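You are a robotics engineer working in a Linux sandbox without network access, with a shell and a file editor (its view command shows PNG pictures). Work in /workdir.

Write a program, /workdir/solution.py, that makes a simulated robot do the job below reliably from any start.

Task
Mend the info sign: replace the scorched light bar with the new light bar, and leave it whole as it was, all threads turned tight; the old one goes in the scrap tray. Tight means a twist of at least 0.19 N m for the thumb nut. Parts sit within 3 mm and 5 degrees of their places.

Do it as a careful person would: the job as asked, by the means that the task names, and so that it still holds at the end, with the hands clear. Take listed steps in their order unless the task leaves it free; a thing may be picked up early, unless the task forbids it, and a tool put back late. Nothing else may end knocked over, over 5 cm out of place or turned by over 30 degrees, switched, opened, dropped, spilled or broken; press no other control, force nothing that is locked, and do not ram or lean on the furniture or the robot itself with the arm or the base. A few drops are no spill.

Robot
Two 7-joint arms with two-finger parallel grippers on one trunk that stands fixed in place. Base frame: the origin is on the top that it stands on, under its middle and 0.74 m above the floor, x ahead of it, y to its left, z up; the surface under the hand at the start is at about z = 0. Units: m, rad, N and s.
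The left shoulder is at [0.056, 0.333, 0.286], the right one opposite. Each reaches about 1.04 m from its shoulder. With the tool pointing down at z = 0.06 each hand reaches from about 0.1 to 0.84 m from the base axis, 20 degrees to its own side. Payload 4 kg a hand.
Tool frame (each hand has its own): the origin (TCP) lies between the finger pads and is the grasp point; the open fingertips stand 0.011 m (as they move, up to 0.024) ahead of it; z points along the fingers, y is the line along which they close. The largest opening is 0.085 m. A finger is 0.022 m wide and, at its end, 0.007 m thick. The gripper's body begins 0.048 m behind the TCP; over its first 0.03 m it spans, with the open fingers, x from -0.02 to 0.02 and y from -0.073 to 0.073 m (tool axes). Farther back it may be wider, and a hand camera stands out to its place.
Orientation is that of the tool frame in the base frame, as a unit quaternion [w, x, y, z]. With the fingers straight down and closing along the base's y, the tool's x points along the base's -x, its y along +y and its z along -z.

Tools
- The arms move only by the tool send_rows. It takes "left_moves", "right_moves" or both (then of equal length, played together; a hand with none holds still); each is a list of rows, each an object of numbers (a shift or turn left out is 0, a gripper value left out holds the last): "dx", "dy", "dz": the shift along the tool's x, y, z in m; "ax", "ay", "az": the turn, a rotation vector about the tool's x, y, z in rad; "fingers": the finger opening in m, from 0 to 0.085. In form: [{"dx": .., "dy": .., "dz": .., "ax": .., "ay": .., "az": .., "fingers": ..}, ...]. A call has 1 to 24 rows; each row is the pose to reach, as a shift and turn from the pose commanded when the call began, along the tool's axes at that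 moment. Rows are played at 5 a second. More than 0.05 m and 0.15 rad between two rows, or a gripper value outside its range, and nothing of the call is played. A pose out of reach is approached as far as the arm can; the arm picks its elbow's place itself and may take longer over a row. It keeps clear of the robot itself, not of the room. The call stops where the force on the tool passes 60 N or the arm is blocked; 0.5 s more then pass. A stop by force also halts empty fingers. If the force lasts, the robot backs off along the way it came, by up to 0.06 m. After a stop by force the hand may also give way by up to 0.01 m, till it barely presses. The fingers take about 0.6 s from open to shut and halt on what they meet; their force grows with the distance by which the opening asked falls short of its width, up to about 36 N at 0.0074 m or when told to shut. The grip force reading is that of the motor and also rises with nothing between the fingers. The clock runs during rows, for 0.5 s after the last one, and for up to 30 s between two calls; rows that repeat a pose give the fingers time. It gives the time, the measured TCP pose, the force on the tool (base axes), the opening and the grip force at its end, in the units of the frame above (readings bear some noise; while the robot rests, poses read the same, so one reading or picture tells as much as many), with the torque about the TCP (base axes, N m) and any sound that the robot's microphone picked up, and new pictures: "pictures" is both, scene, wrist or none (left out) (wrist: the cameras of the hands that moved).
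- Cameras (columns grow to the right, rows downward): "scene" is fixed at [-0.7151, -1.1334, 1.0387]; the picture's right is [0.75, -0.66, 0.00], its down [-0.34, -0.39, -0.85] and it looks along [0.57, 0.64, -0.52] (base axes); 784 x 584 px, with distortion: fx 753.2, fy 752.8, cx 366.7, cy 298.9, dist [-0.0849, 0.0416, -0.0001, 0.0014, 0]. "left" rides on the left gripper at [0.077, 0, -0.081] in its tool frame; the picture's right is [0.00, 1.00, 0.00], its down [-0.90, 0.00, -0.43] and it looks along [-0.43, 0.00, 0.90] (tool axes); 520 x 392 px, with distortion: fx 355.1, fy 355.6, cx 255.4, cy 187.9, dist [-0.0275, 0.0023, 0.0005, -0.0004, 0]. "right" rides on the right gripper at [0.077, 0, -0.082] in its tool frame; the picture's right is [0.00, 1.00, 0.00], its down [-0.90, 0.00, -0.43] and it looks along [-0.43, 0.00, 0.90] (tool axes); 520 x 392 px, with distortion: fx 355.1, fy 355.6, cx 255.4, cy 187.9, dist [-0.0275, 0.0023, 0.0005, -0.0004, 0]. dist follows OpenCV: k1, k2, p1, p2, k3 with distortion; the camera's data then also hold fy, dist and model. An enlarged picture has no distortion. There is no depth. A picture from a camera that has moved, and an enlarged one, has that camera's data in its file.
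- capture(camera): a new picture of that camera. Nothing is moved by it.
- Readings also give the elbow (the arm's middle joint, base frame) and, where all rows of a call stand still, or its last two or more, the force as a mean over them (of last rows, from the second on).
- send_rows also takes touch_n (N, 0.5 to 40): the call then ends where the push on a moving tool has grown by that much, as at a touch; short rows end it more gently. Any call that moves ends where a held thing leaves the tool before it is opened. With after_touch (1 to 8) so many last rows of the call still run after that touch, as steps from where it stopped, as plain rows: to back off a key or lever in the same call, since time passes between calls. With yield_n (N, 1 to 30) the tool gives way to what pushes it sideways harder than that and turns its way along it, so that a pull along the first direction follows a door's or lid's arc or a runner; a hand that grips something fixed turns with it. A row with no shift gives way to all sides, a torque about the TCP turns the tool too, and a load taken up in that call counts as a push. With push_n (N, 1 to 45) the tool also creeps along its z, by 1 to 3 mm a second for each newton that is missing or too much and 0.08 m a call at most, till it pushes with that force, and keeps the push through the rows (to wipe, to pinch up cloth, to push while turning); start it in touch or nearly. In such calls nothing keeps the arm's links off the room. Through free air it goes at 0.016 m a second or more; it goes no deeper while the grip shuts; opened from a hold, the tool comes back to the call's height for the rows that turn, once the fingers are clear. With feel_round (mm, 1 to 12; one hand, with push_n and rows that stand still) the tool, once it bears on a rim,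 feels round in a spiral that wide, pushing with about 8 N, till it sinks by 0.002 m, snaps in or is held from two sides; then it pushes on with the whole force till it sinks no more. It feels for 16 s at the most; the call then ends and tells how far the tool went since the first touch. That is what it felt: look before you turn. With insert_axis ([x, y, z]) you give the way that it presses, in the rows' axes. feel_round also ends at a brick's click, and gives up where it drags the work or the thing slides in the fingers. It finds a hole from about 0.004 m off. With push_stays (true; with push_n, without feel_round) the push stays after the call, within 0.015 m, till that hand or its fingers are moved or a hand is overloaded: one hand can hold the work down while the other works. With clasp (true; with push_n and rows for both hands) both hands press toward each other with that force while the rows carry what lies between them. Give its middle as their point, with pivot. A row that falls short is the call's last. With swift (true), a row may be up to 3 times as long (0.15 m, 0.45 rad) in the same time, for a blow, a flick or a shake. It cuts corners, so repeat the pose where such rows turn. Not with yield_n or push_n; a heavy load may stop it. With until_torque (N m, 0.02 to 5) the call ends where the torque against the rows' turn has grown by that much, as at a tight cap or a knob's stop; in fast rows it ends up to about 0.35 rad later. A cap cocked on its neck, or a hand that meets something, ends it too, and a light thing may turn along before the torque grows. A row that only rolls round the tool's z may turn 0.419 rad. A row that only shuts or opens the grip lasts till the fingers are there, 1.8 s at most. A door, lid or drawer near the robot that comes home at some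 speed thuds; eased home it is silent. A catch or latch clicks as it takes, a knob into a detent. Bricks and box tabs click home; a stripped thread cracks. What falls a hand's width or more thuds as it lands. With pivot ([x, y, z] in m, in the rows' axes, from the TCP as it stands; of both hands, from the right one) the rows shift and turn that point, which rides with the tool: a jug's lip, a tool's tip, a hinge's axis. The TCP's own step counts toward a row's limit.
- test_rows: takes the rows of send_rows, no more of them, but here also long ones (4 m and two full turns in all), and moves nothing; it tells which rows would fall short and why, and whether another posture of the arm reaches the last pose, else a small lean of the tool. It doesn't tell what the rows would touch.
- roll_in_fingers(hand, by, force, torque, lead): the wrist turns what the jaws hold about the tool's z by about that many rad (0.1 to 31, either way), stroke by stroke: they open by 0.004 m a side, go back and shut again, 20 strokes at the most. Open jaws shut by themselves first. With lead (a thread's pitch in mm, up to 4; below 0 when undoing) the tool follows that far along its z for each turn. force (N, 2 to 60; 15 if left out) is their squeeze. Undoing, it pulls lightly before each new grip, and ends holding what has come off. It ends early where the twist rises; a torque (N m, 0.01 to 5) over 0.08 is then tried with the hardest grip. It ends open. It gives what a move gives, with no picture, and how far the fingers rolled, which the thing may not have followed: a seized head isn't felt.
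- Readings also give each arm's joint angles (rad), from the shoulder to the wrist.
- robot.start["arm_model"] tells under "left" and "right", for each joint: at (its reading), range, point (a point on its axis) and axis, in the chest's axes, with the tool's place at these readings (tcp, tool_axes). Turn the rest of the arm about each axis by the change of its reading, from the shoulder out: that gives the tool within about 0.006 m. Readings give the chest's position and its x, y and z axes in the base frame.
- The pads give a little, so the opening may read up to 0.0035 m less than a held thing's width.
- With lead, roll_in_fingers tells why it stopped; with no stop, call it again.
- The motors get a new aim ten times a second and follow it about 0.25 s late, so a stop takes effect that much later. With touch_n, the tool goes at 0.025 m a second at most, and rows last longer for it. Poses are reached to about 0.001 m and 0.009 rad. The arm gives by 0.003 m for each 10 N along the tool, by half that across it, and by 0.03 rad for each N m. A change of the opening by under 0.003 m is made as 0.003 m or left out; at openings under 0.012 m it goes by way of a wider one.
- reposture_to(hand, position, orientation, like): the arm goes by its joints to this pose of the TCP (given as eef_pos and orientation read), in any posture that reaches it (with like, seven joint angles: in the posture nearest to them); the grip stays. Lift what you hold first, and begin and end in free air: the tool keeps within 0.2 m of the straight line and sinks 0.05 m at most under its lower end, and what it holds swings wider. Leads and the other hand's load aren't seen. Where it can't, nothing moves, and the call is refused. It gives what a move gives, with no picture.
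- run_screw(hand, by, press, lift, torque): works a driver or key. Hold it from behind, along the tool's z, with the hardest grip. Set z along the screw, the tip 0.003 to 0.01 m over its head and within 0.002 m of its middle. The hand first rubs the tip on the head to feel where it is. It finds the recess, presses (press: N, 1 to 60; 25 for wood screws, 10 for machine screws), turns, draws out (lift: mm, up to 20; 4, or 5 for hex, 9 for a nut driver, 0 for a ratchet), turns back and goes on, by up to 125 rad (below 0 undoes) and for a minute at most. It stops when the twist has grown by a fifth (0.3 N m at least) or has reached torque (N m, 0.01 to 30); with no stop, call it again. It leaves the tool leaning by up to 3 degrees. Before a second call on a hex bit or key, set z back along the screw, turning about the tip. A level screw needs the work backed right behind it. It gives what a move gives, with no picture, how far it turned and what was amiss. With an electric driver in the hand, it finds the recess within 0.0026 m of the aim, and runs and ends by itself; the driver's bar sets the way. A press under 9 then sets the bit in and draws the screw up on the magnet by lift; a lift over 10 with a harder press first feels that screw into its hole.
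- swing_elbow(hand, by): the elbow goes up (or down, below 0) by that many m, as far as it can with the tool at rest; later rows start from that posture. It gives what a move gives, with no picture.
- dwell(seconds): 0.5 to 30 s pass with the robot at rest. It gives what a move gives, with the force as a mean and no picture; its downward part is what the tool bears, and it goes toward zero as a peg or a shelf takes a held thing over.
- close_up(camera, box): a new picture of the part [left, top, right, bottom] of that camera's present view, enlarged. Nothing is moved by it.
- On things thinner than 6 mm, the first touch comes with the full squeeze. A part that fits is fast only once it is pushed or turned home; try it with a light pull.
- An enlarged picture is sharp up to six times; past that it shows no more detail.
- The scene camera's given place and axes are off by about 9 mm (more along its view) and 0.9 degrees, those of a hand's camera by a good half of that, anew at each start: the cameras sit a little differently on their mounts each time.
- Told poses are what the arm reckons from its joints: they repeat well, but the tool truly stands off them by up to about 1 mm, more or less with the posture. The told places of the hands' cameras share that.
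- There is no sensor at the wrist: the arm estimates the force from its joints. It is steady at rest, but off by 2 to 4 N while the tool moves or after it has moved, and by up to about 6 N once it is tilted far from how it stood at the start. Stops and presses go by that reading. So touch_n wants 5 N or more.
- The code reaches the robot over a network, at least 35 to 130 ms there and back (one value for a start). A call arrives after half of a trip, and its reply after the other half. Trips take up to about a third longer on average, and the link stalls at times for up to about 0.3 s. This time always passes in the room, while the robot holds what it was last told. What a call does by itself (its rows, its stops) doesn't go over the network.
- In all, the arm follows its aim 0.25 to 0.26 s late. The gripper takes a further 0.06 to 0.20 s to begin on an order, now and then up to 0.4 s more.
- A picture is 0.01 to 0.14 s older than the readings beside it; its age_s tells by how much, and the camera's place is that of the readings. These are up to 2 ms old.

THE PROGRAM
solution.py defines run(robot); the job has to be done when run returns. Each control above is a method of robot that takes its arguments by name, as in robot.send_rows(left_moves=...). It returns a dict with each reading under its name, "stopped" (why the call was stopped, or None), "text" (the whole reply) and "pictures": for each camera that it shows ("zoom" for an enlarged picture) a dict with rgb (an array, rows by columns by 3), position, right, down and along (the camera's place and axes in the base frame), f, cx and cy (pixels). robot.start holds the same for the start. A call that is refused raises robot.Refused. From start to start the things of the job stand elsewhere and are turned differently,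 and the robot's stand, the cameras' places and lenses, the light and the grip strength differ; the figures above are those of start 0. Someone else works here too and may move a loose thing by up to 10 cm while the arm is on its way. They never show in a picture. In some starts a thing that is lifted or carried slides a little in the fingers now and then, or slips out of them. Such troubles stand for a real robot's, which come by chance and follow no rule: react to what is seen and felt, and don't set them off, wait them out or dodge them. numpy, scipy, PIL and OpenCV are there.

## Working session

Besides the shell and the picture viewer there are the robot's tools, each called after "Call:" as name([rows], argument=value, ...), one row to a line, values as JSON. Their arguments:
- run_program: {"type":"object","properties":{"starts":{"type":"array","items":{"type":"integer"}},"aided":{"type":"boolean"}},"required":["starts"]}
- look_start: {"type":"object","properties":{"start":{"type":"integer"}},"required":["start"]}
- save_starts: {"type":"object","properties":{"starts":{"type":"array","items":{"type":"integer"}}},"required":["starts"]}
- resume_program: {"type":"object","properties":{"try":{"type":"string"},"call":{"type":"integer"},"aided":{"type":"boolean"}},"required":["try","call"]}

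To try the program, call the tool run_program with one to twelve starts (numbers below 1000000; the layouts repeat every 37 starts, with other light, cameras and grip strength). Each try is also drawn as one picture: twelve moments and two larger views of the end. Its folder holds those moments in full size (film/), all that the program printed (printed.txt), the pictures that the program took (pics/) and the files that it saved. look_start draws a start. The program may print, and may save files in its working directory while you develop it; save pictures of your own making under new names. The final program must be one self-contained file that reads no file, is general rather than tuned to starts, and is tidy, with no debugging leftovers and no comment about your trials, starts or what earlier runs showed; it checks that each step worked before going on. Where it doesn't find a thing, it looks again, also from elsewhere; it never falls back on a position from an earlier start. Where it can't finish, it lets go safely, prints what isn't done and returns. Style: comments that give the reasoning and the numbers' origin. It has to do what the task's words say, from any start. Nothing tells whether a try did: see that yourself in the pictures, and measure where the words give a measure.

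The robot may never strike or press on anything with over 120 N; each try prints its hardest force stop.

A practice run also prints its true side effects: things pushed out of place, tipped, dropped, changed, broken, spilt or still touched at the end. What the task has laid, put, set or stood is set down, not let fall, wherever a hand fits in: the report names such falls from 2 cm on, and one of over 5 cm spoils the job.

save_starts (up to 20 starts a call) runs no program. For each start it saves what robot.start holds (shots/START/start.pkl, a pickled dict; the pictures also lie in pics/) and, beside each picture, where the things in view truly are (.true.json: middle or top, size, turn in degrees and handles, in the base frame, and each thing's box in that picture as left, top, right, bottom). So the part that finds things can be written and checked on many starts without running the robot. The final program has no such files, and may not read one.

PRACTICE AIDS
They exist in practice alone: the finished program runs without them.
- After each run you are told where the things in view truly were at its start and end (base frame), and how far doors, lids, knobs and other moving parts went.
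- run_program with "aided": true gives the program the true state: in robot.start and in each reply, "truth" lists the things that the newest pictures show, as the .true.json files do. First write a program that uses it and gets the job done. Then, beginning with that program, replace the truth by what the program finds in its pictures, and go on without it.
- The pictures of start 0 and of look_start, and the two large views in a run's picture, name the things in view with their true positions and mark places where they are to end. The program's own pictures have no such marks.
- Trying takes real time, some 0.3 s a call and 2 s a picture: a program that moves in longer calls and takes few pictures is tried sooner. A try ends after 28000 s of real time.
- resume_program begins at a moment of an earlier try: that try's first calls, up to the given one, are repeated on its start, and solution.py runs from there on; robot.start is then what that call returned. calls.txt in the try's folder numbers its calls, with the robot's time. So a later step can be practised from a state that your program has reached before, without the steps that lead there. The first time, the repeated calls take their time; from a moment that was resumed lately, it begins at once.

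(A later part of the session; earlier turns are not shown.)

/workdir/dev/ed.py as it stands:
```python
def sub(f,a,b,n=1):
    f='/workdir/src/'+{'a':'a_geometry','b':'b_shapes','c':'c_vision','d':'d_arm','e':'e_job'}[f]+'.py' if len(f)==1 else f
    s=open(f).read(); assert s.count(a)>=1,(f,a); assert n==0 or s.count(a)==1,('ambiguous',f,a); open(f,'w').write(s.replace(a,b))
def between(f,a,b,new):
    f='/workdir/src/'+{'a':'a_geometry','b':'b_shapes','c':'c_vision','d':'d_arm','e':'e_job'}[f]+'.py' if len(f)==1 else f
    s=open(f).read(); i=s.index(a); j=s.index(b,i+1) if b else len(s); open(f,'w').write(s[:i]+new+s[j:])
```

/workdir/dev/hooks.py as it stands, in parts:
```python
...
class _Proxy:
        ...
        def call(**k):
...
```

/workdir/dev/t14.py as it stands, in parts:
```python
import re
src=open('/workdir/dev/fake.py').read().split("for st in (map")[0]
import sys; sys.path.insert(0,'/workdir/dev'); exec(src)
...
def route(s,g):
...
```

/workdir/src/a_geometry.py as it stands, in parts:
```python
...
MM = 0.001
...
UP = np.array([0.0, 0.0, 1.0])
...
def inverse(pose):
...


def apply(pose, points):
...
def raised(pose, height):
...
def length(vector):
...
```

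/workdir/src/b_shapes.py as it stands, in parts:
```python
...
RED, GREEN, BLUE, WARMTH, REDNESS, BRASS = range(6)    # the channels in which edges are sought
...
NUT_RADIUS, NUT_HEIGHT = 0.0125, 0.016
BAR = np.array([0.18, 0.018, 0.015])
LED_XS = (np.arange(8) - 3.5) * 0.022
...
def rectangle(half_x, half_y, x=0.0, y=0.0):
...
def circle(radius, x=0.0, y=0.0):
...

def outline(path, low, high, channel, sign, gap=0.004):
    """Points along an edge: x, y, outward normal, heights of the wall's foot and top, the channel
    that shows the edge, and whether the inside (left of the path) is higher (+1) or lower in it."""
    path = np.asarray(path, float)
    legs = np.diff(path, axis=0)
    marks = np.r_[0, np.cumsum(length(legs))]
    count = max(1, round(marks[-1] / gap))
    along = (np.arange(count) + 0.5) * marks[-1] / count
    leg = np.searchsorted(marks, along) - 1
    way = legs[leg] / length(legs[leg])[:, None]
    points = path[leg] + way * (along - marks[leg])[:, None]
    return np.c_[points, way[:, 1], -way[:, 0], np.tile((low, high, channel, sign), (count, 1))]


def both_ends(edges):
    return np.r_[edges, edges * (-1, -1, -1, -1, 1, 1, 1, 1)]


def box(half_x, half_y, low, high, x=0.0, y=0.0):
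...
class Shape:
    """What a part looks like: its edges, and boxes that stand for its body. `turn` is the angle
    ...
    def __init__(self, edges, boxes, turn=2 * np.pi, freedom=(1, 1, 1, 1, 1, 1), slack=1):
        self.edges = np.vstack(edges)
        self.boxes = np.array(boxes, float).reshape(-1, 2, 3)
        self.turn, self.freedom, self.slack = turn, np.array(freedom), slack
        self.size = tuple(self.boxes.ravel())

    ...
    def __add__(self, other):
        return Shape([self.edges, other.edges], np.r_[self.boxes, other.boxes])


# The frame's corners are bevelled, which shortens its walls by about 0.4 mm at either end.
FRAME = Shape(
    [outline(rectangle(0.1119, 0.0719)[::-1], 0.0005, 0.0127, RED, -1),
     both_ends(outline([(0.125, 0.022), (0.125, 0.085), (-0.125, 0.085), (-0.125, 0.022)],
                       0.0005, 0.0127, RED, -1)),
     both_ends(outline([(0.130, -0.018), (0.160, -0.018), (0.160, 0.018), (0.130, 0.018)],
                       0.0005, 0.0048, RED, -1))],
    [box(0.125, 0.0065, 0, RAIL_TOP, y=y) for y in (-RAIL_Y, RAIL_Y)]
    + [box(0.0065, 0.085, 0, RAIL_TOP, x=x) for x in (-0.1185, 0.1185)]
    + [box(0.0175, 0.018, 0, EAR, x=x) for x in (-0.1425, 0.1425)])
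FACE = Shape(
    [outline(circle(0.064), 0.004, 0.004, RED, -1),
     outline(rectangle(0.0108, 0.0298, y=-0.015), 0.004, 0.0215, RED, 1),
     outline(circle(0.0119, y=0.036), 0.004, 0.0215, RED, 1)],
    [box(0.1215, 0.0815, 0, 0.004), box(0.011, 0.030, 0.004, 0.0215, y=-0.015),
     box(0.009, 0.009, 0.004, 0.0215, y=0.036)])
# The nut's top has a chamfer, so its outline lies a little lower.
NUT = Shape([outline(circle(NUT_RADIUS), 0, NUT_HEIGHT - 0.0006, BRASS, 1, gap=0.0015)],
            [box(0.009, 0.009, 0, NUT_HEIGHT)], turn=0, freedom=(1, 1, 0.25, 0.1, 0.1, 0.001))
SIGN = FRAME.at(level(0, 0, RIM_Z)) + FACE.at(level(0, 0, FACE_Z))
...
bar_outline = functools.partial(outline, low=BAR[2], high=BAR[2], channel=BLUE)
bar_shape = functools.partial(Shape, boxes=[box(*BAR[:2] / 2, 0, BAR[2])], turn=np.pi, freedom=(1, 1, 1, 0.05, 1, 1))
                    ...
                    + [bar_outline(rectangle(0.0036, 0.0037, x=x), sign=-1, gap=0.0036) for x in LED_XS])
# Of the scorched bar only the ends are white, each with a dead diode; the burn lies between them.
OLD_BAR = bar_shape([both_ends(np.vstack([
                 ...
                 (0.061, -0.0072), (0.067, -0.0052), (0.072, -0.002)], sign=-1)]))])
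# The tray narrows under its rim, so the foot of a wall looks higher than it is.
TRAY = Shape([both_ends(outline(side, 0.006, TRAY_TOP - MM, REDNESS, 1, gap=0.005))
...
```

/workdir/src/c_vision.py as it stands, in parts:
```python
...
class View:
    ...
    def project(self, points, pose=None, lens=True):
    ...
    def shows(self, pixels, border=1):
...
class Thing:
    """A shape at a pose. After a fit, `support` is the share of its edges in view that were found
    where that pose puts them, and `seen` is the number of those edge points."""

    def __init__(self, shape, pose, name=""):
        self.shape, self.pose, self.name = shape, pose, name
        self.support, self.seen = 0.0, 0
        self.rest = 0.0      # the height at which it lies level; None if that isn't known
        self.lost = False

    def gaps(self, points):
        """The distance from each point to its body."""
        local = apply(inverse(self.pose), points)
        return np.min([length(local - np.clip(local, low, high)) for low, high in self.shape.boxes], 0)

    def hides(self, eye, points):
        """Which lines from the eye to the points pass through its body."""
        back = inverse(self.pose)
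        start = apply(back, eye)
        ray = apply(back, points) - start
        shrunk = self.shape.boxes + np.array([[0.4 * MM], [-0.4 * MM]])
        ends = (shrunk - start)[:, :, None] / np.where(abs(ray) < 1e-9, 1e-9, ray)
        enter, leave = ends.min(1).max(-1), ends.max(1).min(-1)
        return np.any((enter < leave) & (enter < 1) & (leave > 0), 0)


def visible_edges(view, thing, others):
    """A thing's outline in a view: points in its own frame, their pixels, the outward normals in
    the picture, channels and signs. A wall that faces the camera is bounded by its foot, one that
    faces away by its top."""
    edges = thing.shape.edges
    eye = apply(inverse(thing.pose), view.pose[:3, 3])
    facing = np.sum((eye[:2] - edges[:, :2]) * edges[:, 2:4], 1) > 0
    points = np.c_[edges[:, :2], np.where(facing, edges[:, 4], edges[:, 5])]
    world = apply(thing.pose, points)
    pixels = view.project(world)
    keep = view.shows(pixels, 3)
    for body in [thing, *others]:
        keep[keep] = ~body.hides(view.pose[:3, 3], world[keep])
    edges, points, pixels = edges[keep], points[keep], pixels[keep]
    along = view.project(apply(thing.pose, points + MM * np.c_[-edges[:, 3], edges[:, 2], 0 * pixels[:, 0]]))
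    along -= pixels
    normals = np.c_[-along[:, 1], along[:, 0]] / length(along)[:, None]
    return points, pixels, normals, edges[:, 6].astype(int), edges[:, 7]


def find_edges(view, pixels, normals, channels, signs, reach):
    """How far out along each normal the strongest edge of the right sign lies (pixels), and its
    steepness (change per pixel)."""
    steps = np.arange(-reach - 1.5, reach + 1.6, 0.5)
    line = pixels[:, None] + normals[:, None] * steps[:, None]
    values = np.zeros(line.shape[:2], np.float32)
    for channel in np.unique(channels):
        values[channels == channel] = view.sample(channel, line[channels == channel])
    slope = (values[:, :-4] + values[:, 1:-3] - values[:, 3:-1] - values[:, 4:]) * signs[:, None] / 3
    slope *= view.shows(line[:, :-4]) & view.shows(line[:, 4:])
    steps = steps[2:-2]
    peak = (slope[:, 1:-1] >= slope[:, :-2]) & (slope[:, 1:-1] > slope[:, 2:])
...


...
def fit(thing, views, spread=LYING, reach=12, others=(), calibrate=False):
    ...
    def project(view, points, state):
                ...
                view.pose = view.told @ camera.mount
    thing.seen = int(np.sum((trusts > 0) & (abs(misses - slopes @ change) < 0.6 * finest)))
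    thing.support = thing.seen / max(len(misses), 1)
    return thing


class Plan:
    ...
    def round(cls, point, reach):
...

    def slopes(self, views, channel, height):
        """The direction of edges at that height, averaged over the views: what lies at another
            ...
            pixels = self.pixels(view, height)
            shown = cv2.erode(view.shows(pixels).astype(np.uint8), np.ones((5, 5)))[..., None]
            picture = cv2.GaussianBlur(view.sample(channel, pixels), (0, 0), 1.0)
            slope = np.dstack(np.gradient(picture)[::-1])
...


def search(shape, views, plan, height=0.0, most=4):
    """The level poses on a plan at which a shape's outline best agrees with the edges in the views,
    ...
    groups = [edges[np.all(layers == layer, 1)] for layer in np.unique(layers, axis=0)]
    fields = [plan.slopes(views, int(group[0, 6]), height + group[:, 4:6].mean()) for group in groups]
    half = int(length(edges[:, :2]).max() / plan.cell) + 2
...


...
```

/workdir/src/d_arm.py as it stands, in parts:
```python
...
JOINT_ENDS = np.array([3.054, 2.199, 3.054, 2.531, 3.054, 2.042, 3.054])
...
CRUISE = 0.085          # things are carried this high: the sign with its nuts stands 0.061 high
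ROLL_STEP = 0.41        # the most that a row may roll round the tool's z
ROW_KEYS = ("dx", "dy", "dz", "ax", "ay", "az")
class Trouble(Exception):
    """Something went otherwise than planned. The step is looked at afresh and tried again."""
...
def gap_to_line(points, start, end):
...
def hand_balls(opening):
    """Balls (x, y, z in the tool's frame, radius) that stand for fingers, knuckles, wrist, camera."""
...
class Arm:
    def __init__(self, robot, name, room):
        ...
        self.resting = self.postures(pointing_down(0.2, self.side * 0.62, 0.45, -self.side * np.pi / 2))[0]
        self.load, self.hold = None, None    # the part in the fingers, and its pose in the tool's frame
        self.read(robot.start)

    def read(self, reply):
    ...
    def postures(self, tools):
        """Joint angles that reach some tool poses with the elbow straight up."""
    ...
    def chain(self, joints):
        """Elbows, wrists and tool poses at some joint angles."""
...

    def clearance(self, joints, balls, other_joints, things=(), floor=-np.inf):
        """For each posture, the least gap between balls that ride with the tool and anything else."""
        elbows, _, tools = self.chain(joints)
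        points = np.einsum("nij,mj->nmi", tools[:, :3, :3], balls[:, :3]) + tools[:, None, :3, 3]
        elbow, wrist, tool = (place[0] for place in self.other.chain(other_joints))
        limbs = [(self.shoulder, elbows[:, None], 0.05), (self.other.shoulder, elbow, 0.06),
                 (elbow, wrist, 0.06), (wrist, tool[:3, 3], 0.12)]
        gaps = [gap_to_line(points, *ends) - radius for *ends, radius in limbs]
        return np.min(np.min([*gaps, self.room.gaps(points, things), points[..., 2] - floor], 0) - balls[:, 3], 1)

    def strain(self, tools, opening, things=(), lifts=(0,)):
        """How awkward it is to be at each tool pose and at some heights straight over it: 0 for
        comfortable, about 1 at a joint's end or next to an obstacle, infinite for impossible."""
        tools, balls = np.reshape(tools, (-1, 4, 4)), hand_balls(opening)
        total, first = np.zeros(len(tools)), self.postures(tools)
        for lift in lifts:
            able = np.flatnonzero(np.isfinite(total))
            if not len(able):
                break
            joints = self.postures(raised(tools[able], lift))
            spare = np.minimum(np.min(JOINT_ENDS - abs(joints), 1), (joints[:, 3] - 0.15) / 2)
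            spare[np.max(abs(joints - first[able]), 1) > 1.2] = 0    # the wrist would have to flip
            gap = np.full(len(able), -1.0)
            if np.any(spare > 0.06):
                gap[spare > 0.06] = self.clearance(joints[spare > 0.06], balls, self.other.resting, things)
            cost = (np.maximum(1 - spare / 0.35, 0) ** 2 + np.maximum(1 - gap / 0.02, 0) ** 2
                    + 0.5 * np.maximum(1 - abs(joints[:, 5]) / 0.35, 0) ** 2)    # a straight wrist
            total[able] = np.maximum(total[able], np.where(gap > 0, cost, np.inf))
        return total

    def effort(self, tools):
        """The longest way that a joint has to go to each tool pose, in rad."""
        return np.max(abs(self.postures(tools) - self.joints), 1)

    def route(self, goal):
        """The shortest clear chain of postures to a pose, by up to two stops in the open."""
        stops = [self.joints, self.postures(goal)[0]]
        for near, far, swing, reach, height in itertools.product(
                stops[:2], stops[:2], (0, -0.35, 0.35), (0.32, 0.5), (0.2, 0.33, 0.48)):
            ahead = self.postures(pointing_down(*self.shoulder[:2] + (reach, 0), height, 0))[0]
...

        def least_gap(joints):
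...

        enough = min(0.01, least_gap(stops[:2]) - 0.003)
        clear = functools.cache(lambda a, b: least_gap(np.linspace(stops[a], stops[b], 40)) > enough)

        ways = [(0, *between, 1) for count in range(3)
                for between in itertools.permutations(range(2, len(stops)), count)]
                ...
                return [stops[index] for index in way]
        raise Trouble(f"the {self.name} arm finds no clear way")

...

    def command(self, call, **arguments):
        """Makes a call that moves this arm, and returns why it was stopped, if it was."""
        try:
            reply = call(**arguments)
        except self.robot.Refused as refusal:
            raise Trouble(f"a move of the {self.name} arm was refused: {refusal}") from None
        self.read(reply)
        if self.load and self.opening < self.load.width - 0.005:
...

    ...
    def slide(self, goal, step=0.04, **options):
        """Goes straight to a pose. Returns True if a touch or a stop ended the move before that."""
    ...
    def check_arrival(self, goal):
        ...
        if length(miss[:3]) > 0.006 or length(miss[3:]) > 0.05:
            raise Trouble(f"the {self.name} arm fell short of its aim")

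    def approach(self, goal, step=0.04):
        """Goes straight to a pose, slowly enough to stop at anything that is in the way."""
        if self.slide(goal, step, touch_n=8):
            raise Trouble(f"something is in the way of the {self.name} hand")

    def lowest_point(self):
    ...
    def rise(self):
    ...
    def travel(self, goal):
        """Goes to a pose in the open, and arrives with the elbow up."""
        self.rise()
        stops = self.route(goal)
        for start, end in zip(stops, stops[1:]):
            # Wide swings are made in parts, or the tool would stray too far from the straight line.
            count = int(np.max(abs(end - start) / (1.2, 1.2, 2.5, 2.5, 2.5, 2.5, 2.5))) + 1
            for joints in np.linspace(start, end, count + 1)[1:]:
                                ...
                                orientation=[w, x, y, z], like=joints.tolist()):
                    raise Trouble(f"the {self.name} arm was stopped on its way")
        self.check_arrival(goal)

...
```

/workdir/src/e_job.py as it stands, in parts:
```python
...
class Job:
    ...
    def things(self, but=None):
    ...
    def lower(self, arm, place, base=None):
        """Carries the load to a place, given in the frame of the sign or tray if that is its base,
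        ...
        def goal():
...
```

```bash
cd /workdir && cp -r src src_027 && cat > /tmp/e1.py <<'E'
import sys; sys.path.insert(0,'/workdir/dev')
from ed import *
between('b','def outline(','def both_ends','''def along(path, gap):
    """Evenly spaced points on a path, and its direction at each."""
    path = np.asarray(path, float)
    legs = np.diff(path, axis=0)
    marks = np.r_[0, np.cumsum(length(legs))]
    count = max(1, round(marks[-1] / gap))
    places = (np.arange(count) + 0.5) * marks[-1] / count
    leg = np.searchsorted(marks, places) - 1
    ways = legs[leg] / length(legs[leg])[:, None]
    return path[leg] + ways * (places - marks[leg])[:, None], ways


def outline(path, low, high, channel, sign, gap=0.004):
    """Points along an edge: x, y, outward normal, heights of the wall's foot and top, the channel
    that shows the edge, and whether the inside (left of the path) is higher (+1) or lower in it."""
    points, ways = along(path, gap)
    return np.c_[points, ways[:, 1], -ways[:, 0], np.tile((low, high, channel, sign), (len(points), 1))]


''')
sub('b','''        self.edges = np.vstack(edges)
''','''        self.edges = np.vstack([np.zeros((0, 8)), *edges])
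''')
sub('b','''        return Shape([self.edges, other.edges], np.r_[self.boxes, other.boxes])
''','''        return Shape([self.edges, other.edges], np.r_[self.boxes, other.boxes])

    def seen_from(self, eye):
        """The outline's points, their directions, and their channels and signs. A wall that faces
        the eye is bounded by its foot, one that faces away by its top."""
        edges = self.edges
        facing = np.sum((eye[:2] - edges[:, :2]) * edges[:, 2:4], 1) > 0
        return (np.c_[edges[:, :2], np.where(facing, edges[:, 4], edges[:, 5])],
                np.c_[-edges[:, 3], edges[:, 2], np.zeros(len(edges))], edges[:, 6:])


class Drum(Shape):
    """A convex shape: from any side, its outline is the hull of its two rims."""

    def seen_from(self, eye):
        rims = np.r_[self.edges[:, [0, 1, 4]], self.edges[:, [0, 1, 5]]]
        turned = Rotation.align_vectors([UP], [eye])[0].apply(rims)
        image = turned[:, :2] / (length(eye) - turned[:, 2:])
        hull = cv2.convexHull(image.astype(np.float32), returnPoints=False).ravel()
        points, ways = along(rims[np.r_[hull, hull[0]]], 0.002)
        return points, ways, np.tile(self.edges[0, 6:], (len(points), 1))
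''')
between('b',"# The nut's top has a chamfer",'SIGN =','''# The nut's top has a chamfer, so its outline lies a little lower. Its edge shifts by a pixel with
# what lies behind it, and one view tells neither its height nor its tilt.
NUT = Drum([outline(circle(NUT_RADIUS), 0, NUT_HEIGHT - 0.0006, BRASS, 1, gap=0.0015)],
           [box(0.009, 0.009, 0, NUT_HEIGHT)], turn=0, freedom=(1, 1, 0.25, 0.01, 0.01, 0.001), slack=1.5)
''')
between('b','# Of the scorched bar only','# The tray narrows','''# Of the scorched bar only the ends are white; the burn lies between them, and the diodes are dark.
OLD_BAR = bar_shape([both_ends(np.vstack([
    bar_outline([(0.066, -0.0085), (0.0897, -0.0085), (0.0897, 0.0085), (0.066, 0.0085)], sign=1),
    bar_outline([(0.075, -0.0037), (0.0806, -0.0037), (0.0806, 0.0037), (0.075, 0.0037)], sign=-1, gap=0.002),
    bar_outline(rectangle(0.0036, 0.0038, x=LED_XS[-2]), sign=-1, gap=0.0036, channel=RED),
    bar_outline([(-0.0715, -0.0035), (-0.067, -0.0057), (-0.0617, -0.0074),
                 (0.0617, -0.0074), (0.067, -0.0057), (0.0715, -0.0035)], sign=-1)]))])
# A bar on its side shows bare metal, which is mostly brighter than what lies beside it.
BARE_BAR = bar_shape([outline(rectangle(0.0895, 0.0075), BAR[1], BAR[1], BLUE, 1)], slack=1.5)
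''')
between('c','def visible_edges','def find_edges','''def hidden(view, points, things):
    """Which points lie behind any of the things."""
    behind = np.zeros(len(points), bool)
    for thing in things:
        behind |= thing.hides(view.pose[:3, 3], points)
    return behind


def visible_edges(view, thing, others):
    """A thing's outline in a view: points in its own frame, their pixels, the outward normals in
    the picture, channels and signs."""
    points, ways, kinds = thing.shape.seen_from(apply(inverse(thing.pose), view.pose[:3, 3]))
    world = apply(thing.pose, points)
    pixels = view.project(world)
    keep = view.shows(pixels, 3) & ~hidden(view, world, [thing, *others])
    ahead = view.project(apply(thing.pose, points + MM * ways))[keep] - pixels[keep]
    normals = np.c_[-ahead[:, 1], ahead[:, 0]] / length(ahead)[:, None]
    return points[keep], pixels[keep], normals, kinds[keep, 0].astype(int), kinds[keep, 1]


''')
sub('c','''    """A shape at a pose. After a fit, `support` is the share of its edges in view that were found
    where that pose puts them, and `seen` is the number of those edge points."""''','''    """A shape at a pose. After a fit, `shown` is the number of its edge points in view, and
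    `support` the share of them that were found where that pose puts them."""''')
sub('c','self.support, self.seen = 0.0, 0','self.support, self.shown = 0.0, 0')
sub('c','''    thing.seen = int(np.sum((trusts > 0) & (abs(misses - slopes @ change) < 0.6 * finest)))
    thing.support = thing.seen / max(len(misses), 1)
''','''    thing.shown = len(misses)
    thing.support = np.sum((trusts > 0) & (abs(misses - slopes @ change) < 0.6 * finest)) / max(thing.shown, 1)
''')
sub('c','def slopes(self, views, channel, height):','def slopes(self, views, channel, height, others):')
sub('c','''            shown = cv2.erode(view.shows(pixels).astype(np.uint8), np.ones((5, 5)))[..., None]
''','''            shown = view.shows(pixels)
            shown[shown] = ~hidden(view, self.points(height)[shown], others)
            shown = cv2.erode(shown.astype(np.uint8), np.ones((5, 5)))[..., None]
''')
sub('c','def search(shape, views, plan, height=0.0, most=4):','def search(shape, views, plan, height=0.0, others=(), most=4):')
sub('c','height + group[:, 4:6].mean()) for group','height + group[:, 4:6].mean(), others) for group')
# arms
sub('d','''        self.load, self.hold = None, None    # the part in the fingers, and its pose in the tool's frame
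''','''        self.load, self.hold = None, None    # the part in the fingers, and its pose in the tool's frame
        self.shunned = []                    # poses that it failed to get to
''')
between('d','    def clearance(','    def effort','''    def clearance(self, joints, balls, other_joints, things=(), floor=-np.inf):
        """For each posture, the least gap between anything else and the forearm or balls that ride
        with the tool."""
        elbows, wrists, tools = self.chain(joints)
        points = np.einsum("nij,mj->nmi", tools[:, :3, :3], balls[:, :3]) + tools[:, None, :3, 3]
        own = np.minimum(gap_to_line(points, self.shoulder, elbows[:, None]) - 0.05, points[..., 2] - floor)
        points = np.concatenate([points, np.linspace(elbows, wrists, 5, axis=1)], 1)
        elbow, wrist, tool = (place[0] for place in self.other.chain(other_joints))
        limbs = [(self.other.shoulder, elbow, 0.075), (elbow, wrist, 0.06), (wrist, tool[:3, 3], 0.12)]
        gaps = np.min([self.room.gaps(points, things)]
                      + [gap_to_line(points, *ends) - radius for *ends, radius in limbs], 0)
        return np.minimum(np.min(own - balls[:, 3], 1), np.min(gaps - np.r_[balls[:, 3], [0.045] * 5], 1))

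    def strain(self, tools, opening, things=(), lifts=(0,)):
        """How awkward it is to be at each tool pose and at some heights straight over it: 0 for
        comfortable, about 1 at a joint's end or next to an obstacle, infinite for impossible."""
        tools, balls = np.reshape(tools, (-1, 4, 4)), hand_balls(opening)
        total, first = np.zeros(len(tools)), self.postures(tools)
        floor = np.where(balls[:, 3] > 0.02, 0, -np.inf)    # only the fingers come close to the bench
        for lift in lifts:
            able = np.flatnonzero(np.isfinite(total))
            if not len(able):
                break
            joints = self.postures(raised(tools[able], lift))
            spare = np.minimum(np.min(JOINT_ENDS - abs(joints), 1), (joints[:, 3] - 0.15) / 2)
            spare[np.max(abs(joints - first[able]), 1) > 1.2] = 0    # the wrist would have to flip
            gap = np.full(len(able), -1.0)
            if np.any(spare > 0.06):
                gap[spare > 0.06] = self.clearance(joints[spare > 0.06], balls, self.other.resting, things, floor)
            cost = (np.maximum(1 - spare / 0.35, 0) ** 2 + np.maximum(1 - gap / 0.02, 0) ** 2
                    + 0.5 * np.maximum(1 - abs(joints[:, 5]) / 0.35, 0) ** 2)    # a straight wrist
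            total[able] = np.maximum(total[able], np.where(gap > 0, cost, np.inf))
        for pose in self.shunned:
            total += (length(tools[:, :2, 3] - pose[:2, 3]) < 0.05) & (tools[:, :3, 0] @ pose[:3, 0] > 0.9)
        return total

''')
between('d','        ways = [(0, *between, 1)','        raise Trouble(f"the {self.name} arm finds no clear way")','''        def distance(way):
            return sum(length(stops[a] - stops[b]) for a, b in zip(way, way[1:]))

        for count in range(3):
            ways = [(0, *between, 1) for between in itertools.permutations(range(2, len(stops)), count)]
            for way in sorted(ways, key=distance):
                if all(map(clear, way, way[1:])):
                    return [stops[index] for index in way]
        self.shunned.append(goal)
''')
sub('d','''        clear = functools.cache(lambda a, b: least_gap(np.linspace(stops[a], stops[b], 40)) > enough)

''','''        clear = functools.cache(lambda a, b: least_gap(np.linspace(stops[a], stops[b], 40)) > enough)

''')
sub('d','(0.32, 0.5), (0.2, 0.33, 0.48)):','(0.32, 0.5), (0.14, 0.22, 0.33, 0.48)):')
sub('d','''    def command(self, call, **arguments):
        """Makes a call that moves this arm, and returns why it was stopped, if it was."""
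        try:
            reply = call(**arguments)
        except self.robot.Refused as refusal:
            raise Trouble(f"a move of the {self.name} arm was refused: {refusal}") from None
''','''    def command(self, call, **arguments):
        """Makes a call that moves this arm, and returns why it was stopped or refused, if it was."""
        try:
            reply = call(**arguments)
        except self.robot.Refused as refusal:
            return str(refusal)
''')
sub('d','''            raise Trouble(f"the {self.name} arm fell short of its aim")
''','''            self.fail(goal, "fell short of its aim")

    def fail(self, goal, how):
        """Notes a pose that wasn't reached, so that the next try prefers another."""
        self.shunned.append(goal)
        raise Trouble(f"the {self.name} arm {how}")
''')
sub('d','''        self.shunned.append(goal)
        raise Trouble(f"the {self.name} arm finds no clear way")
''','''        self.fail(goal, "finds no clear way")
''')
sub('d','''        """Goes straight to a pose, slowly enough to stop at anything that is in the way."""
        if self.slide(goal, step, touch_n=8):
            raise Trouble(f"something is in the way of the {self.name} hand")
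''','''        """Goes straight to a pose, slowly enough to stop at anything that is in the way."""
        if self.slide(goal, step, touch_n=8) and length(self.pose[:3, 3] - goal[:3, 3]) > SHORTFALL:
            self.fail(goal, "met something on its way")
''')
sub('d','''ROLL_STEP =''','''SHORTFALL = 0.004       # fingers that touch something this near to their aim still get a grip
ROLL_STEP =''')
sub('d','''        self.rise()
        stops = self.route(goal)
''','''        self.rise()
        if abs(self.joints[2]) > 0.3:    # long rolls swing the elbow out, and the way back would dip
            self.command(self.robot.swing_elbow, hand=self.name, by=0.3)
        stops = self.route(goal)
''')
sub('d','''                    raise Trouble(f"the {self.name} arm was stopped on its way")''','''                    self.fail(goal, "couldn't go its way")''')
E
python /tmp/e1.py && grep -n "\.seen" src/*.py dev/hooks.py | cut -c1-140
```

```text
src/c_vision.py:115:    points, ways, kinds = thing.shape.seen_from(apply(inverse(thing.pose), view.pose[:3, 3]))
src/e_job.py:67:    return thing.seen * thing.support ** 2
src/e_job.py:161:        if found.support < 0.6 or found.seen < 12:
src/e_job.py:247:            if found.support > 0.7 and found.seen > 20 and novel(found):
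dev/hooks.py:51:    if calibrate: _say('calibrate', len(views), _fmt(thing.pose), 's%.2f n%d' % (thing.support, thing.seen), 'mount', step_b
dev/hooks.py:57:    _say(tag, name, _fmt(t.pose), 'd', step_between(start, t.pose) * ([1000] * 3 + [1 / DEG] * 3), 's%.2f n%d' % (t.support,
dev/hooks.py:59:    _pk.dump(('fit', tag, name, dict(edges=t.shape.edges.astype('f4'), boxes=t.shape.boxes, start=start, pose=t.pose, views=
dev/hooks.py:87:    r = _cand(s, *a, **k); _say('candidates', *['%s s%.2f n%d' % (_fmt(t.pose), t.support, t.seen) for t in r]); return r
```

```bash
cd /workdir && wc -l src/*.py && cat src/a_geometry.py src/b_shapes.py
```

```text
   65 src/a_geometry.py
  168 src/b_shapes.py
  280 src/c_vision.py
  291 src/d_arm.py
  691 src/e_job.py
 1495 total
import functools
import itertools

import cv2
import numpy as np
from scipy.spatial.transform import Rotation

MM = 0.001
DEG = np.pi / 180
UP = np.array([0.0, 0.0, 1.0])


# ---------------------------------------------------------------- geometry
# A pose is a 4 x 4 matrix; lengths are in m, in the base frame unless said otherwise.

def motion(shift=(0, 0, 0), turn=(0, 0, 0)):
    pose = np.eye(4)
    pose[:3, :3] = cv2.Rodrigues(np.array(turn, float))[0]
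    pose[:3, 3] = shift
    return pose


def level(x, y, z=0.0, yaw=0.0):
    return motion((x, y, z), (0, 0, yaw))


def inverse(pose):
    back = np.eye(4)
    back[:3, :3] = pose[:3, :3].T
    back[:3, 3] = -pose[:3, :3].T @ pose[:3, 3]
    return back


def apply(pose, points):
    return np.asarray(points, float) @ pose[:3, :3].T + pose[:3, 3]


def shifted(pose, by):
    return motion(by) @ pose


def raised(pose, height):
    return shifted(pose, height * UP)


def step_between(start, end):
    """Shift and rotation vector that lead from one pose to another, in the first one's axes."""
    step = inverse(start) @ end
    return np.r_[step[:3, 3], Rotation.from_matrix(step[:3, :3]).as_rotvec()]


def yaw_of(pose):
    return np.arctan2(pose[1, 0] - pose[0, 1], pose[0, 0] + pose[1, 1])


def tilt_of(pose):
    return np.arccos(np.clip(pose[2, 2], -1, 1))


def wrap(angle):
    return (angle + np.pi) % (2 * np.pi) - np.pi


def length(vector):
    return np.linalg.norm(vector, axis=-1)


# ---------------------------------------------------------------- the parts
# Sizes were measured in the hand cameras' pictures. A part's origin lies under its middle, at
# the height of its underside; x runs along its length, and the dot of the "i" is towards +y.

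RED, GREEN, BLUE, WARMTH, REDNESS, BRASS = range(6)    # the channels in which edges are sought

RIM_Z = 0.040           # top of the housing's rim and lugs: the frame lies here
FACE_Z = 0.036          # the face lies in a recess, flush with the rim
SLOT_Z = 0.005          # the bars lie on the housing's floor
SLOT_YS = (-0.046, 0.0, 0.046)
STUD_X, STUD_TOP = 0.145, 0.054
EAR = 0.005             # thickness of the frame's ears, on which the nuts bear
RAIL_Y, RAIL_WIDTH, RAIL_TOP = 0.0785, 0.013, 0.013
NUT_RADIUS, NUT_HEIGHT = 0.0125, 0.016
BAR = np.array([0.18, 0.018, 0.015])
LED_XS = (np.arange(8) - 3.5) * 0.022
TRAY_FLOOR, TRAY_TOP = 0.004, 0.028
SHEET_WIDTH, SHEET_TOP, SHEET_LEAN, SHEET_FOOT = 0.42, 0.265, 0.135, 0.195


def rectangle(half_x, half_y, x=0.0, y=0.0):
    return np.array([(-1, -1), (1, -1), (1, 1), (-1, 1), (-1, -1)]) * (half_x, half_y) + (x, y)


def circle(radius, x=0.0, y=0.0):
    angles = np.linspace(0, 2 * np.pi, 73)
    return radius * np.c_[np.cos(angles), np.sin(angles)] + (x, y)


def along(path, gap):
    """Evenly spaced points on a path, and its direction at each."""
    path = np.asarray(path, float)
    legs = np.diff(path, axis=0)
    marks = np.r_[0, np.cumsum(length(legs))]
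    count = max(1, round(marks[-1] / gap))
    places = (np.arange(count) + 0.5) * marks[-1] / count
    leg = np.searchsorted(marks, places) - 1
    ways = legs[leg] / length(legs[leg])[:, None]
    return path[leg] + ways * (places - marks[leg])[:, None], ways


def outline(path, low, high, channel, sign, gap=0.004):
    """Points along an edge: x, y, outward normal, heights of the wall's foot and top, the channel
    that shows the edge, and whether the inside (left of the path) is higher (+1) or lower in it."""
    points, ways = along(path, gap)
    return np.c_[points, ways[:, 1], -ways[:, 0], np.tile((low, high, channel, sign), (len(points), 1))]


def both_ends(edges):
    return np.r_[edges, edges * (-1, -1, -1, -1, 1, 1, 1, 1)]


def box(half_x, half_y, low, high, x=0.0, y=0.0):
    return [(x - half_x, y - half_y, low), (x + half_x, y + half_y, high)]


class Shape:
    """What a part looks like: its edges, and boxes that stand for its body. `turn` is the angle
    after which it looks the same again. `freedom` holds a fit back in those of the six directions
    that its edges tell badly, and `slack` widens the tolerance for an outline that is only rough."""

    def __init__(self, edges, boxes, turn=2 * np.pi, freedom=(1, 1, 1, 1, 1, 1), slack=1):
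        self.edges = np.vstack([np.zeros((0, 8)), *edges])
        self.boxes = np.array(boxes, float).reshape(-1, 2, 3)
        self.turn, self.freedom, self.slack = turn, np.array(freedom), slack
        self.size = tuple(self.boxes.ravel())

    def at(self, pose):
        """The same shape at a level pose, in which it is turned little or end for end."""
        edges, turn = self.edges.copy(), level(0, 0, 0, yaw_of(pose))[:2, :2]
        edges[:, :2] = edges[:, :2] @ turn.T + pose[:2, 3]
        edges[:, 2:4] = edges[:, 2:4] @ turn.T
        edges[:, 4:6] += pose[2, 3]
        return Shape([edges], np.sort(self.boxes * (*np.sign(np.diag(turn)), 1), 1) + pose[:3, 3])

    def corners(self):
        return np.array([corner for low, high in self.boxes for corner in itertools.product(*zip(low, high))])

    def __add__(self, other):
        return Shape([self.edges, other.edges], np.r_[self.boxes, other.boxes])

    def seen_from(self, eye):
        """The outline's points, their directions, and their channels and signs. A wall that faces
        the eye is bounded by its foot, one that faces away by its top."""
        edges = self.edges
        facing = np.sum((eye[:2] - edges[:, :2]) * edges[:, 2:4], 1) > 0
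        return (np.c_[edges[:, :2], np.where(facing, edges[:, 4], edges[:, 5])],
                np.c_[-edges[:, 3], edges[:, 2], np.zeros(len(edges))], edges[:, 6:])


class Drum(Shape):
    """A convex shape: from any side, its outline is the hull of its two rims."""

    def seen_from(self, eye):
        rims = np.r_[self.edges[:, [0, 1, 4]], self.edges[:, [0, 1, 5]]]
        turned = Rotation.align_vectors([UP], [eye])[0].apply(rims)
        image = turned[:, :2] / (length(eye) - turned[:, 2:])
        hull = cv2.convexHull(image.astype(np.float32), returnPoints=False).ravel()
        points, ways = along(rims[np.r_[hull, hull[0]]], 0.002)
        return points, ways, np.tile(self.edges[0, 6:], (len(points), 1))


# The frame's corners are bevelled, which shortens its walls by about 0.4 mm at either end.
FRAME = Shape(
    [outline(rectangle(0.1119, 0.0719)[::-1], 0.0005, 0.0127, RED, -1),
     both_ends(outline([(0.125, 0.022), (0.125, 0.085), (-0.125, 0.085), (-0.125, 0.022)],
                       0.0005, 0.0127, RED, -1)),
     both_ends(outline([(0.130, -0.018), (0.160, -0.018), (0.160, 0.018), (0.130, 0.018)],
                       0.0005, 0.0048, RED, -1))],
    [box(0.125, 0.0065, 0, RAIL_TOP, y=y) for y in (-RAIL_Y, RAIL_Y)]
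    + [box(0.0065, 0.085, 0, RAIL_TOP, x=x) for x in (-0.1185, 0.1185)]
    + [box(0.0175, 0.018, 0, EAR, x=x) for x in (-0.1425, 0.1425)])
FACE = Shape(
    [outline(circle(0.064), 0.004, 0.004, RED, -1),
     outline(rectangle(0.0108, 0.0298, y=-0.015), 0.004, 0.0215, RED, 1),
     outline(circle(0.0119, y=0.036), 0.004, 0.0215, RED, 1)],
    [box(0.1215, 0.0815, 0, 0.004), box(0.011, 0.030, 0.004, 0.0215, y=-0.015),
     box(0.009, 0.009, 0.004, 0.0215, y=0.036)])
# The nut's top has a chamfer, so its outline lies a little lower. Its edge shifts by a pixel with
# what lies behind it, and one view tells neither its height nor its tilt.
NUT = Drum([outline(circle(NUT_RADIUS), 0, NUT_HEIGHT - 0.0006, BRASS, 1, gap=0.0015)],
           [box(0.009, 0.009, 0, NUT_HEIGHT)], turn=0, freedom=(1, 1, 0.25, 0.01, 0.01, 0.001), slack=1.5)
SIGN = FRAME.at(level(0, 0, RIM_Z)) + FACE.at(level(0, 0, FACE_Z))
# The housing's bright walls mirror the bench, so its outline is always that of its top.
HOUSING = Shape(
    [both_ends(outline([(0.125, 0.022), (0.125, 0.085), (-0.125, 0.085), (-0.125, 0.022)],
                       RIM_Z, RIM_Z, WARMTH, -1)),
     both_ends(outline([(0.130, -0.018), (0.1596, -0.018), (0.1596, 0.018), (0.130, 0.018)],
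                       0.0396, 0.0396, WARMTH, -1))],
    [box(0.003, 0.085, 0, RIM_Z, x=x) for x in (-0.122, 0.122)]
    + [box(0.125, 0.003, 0, RIM_Z, y=y) for y in (-0.082, 0.082)]
    + [box(0.017, 0.018, 0, 0.0396, x=x) for x in (-0.1425, 0.1425)])
CRADLES = Shape(
    [both_ends(outline([(0.070, -0.0126), (0.0936, -0.0126), (0.0936, 0.0126), (0.070, 0.0126),
                        (0.070, 0.0096), (0.0906, 0.0096), (0.0906, -0.0096), (0.070, -0.0096),
                        (0.070, -0.0126)], 0, 0.0075, RED, -1, gap=0.002))],
    [box(0.011, 0.0015, 0, 0.007, x=x, y=y) for x in (-0.082, 0.082) for y in (-0.0111, 0.0111)]
    + [box(0.0015, 0.0126, 0, 0.007, x=x) for x in (-0.0921, 0.0921)])
# A bar's walls mirror their surroundings, but its white top stands out everywhere.
bar_outline = functools.partial(outline, low=BAR[2], high=BAR[2], channel=BLUE)
bar_shape = functools.partial(Shape, boxes=[box(*BAR[:2] / 2, 0, BAR[2])], turn=np.pi, freedom=(1, 1, 1, 0.05, 1, 1))
NEW_BAR = bar_shape([bar_outline(rectangle(0.0894, 0.0084), sign=1, gap=0.006)]
                    + [bar_outline(rectangle(0.0036, 0.0037, x=x), sign=-1, gap=0.0036) for x in LED_XS])
# Of the scorched bar only the ends are white; the burn lies between them, and the diodes are dark.
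OLD_BAR = bar_shape([both_ends(np.vstack([
    bar_outline([(0.066, -0.0085), (0.0897, -0.0085), (0.0897, 0.0085), (0.066, 0.0085)], sign=1),
    bar_outline([(0.075, -0.0037), (0.0806, -0.0037), (0.0806, 0.0037), (0.075, 0.0037)], sign=-1, gap=0.002),
    bar_outline(rectangle(0.0036, 0.0038, x=LED_XS[-2]), sign=-1, gap=0.0036, channel=RED),
    bar_outline([(-0.0715, -0.0035), (-0.067, -0.0057), (-0.0617, -0.0074),
                 (0.0617, -0.0074), (0.067, -0.0057), (0.0715, -0.0035)], sign=-1)]))])
# A bar on its side shows bare metal, which is mostly brighter than what lies beside it.
BARE_BAR = bar_shape([outline(rectangle(0.0895, 0.0075), BAR[1], BAR[1], BLUE, 1)], slack=1.5)
# The tray narrows under its rim, so the foot of a wall looks higher than it is.
TRAY = Shape([both_ends(outline(side, 0.006, TRAY_TOP - MM, REDNESS, 1, gap=0.005))
              for side in ([(-0.11, -0.0545), (0.11, -0.0545)], [(0.1195, -0.045), (0.1195, 0.045)])],
             [box(0.0015, 0.054, 0, TRAY_TOP - MM, x=x) for x in (-0.118, 0.118)]
             + [box(0.119, 0.0015, 0, TRAY_TOP - MM, y=y) for y in (-0.053, 0.053)],
             turn=np.pi, freedom=(1, 1, 0.005, 0.005, 0.005, 1), slack=2)
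# The leaflet is an A3 sheet that leans back towards +y; its origin is the middle of its foot.
LEAFLET = Shape(
    [outline([(-SHEET_WIDTH / 2, 0), (SHEET_WIDTH / 2, 0)], 0, 0, BLUE, 1, gap=0.01),
     outline([(SHEET_WIDTH / 2, SHEET_LEAN), (-SHEET_WIDTH / 2, SHEET_LEAN)], SHEET_TOP, SHEET_TOP,
             BLUE, 1, gap=0.01)]
    + [outline([(side * SHEET_WIDTH / 2, share * SHEET_LEAN + side * y) for y in (-MM, MM)],
               share * SHEET_TOP, share * SHEET_TOP, BLUE, 1)
       for side in (-1, 1) for share in np.linspace(0.02, 0.98, 25)], [], slack=2)
```

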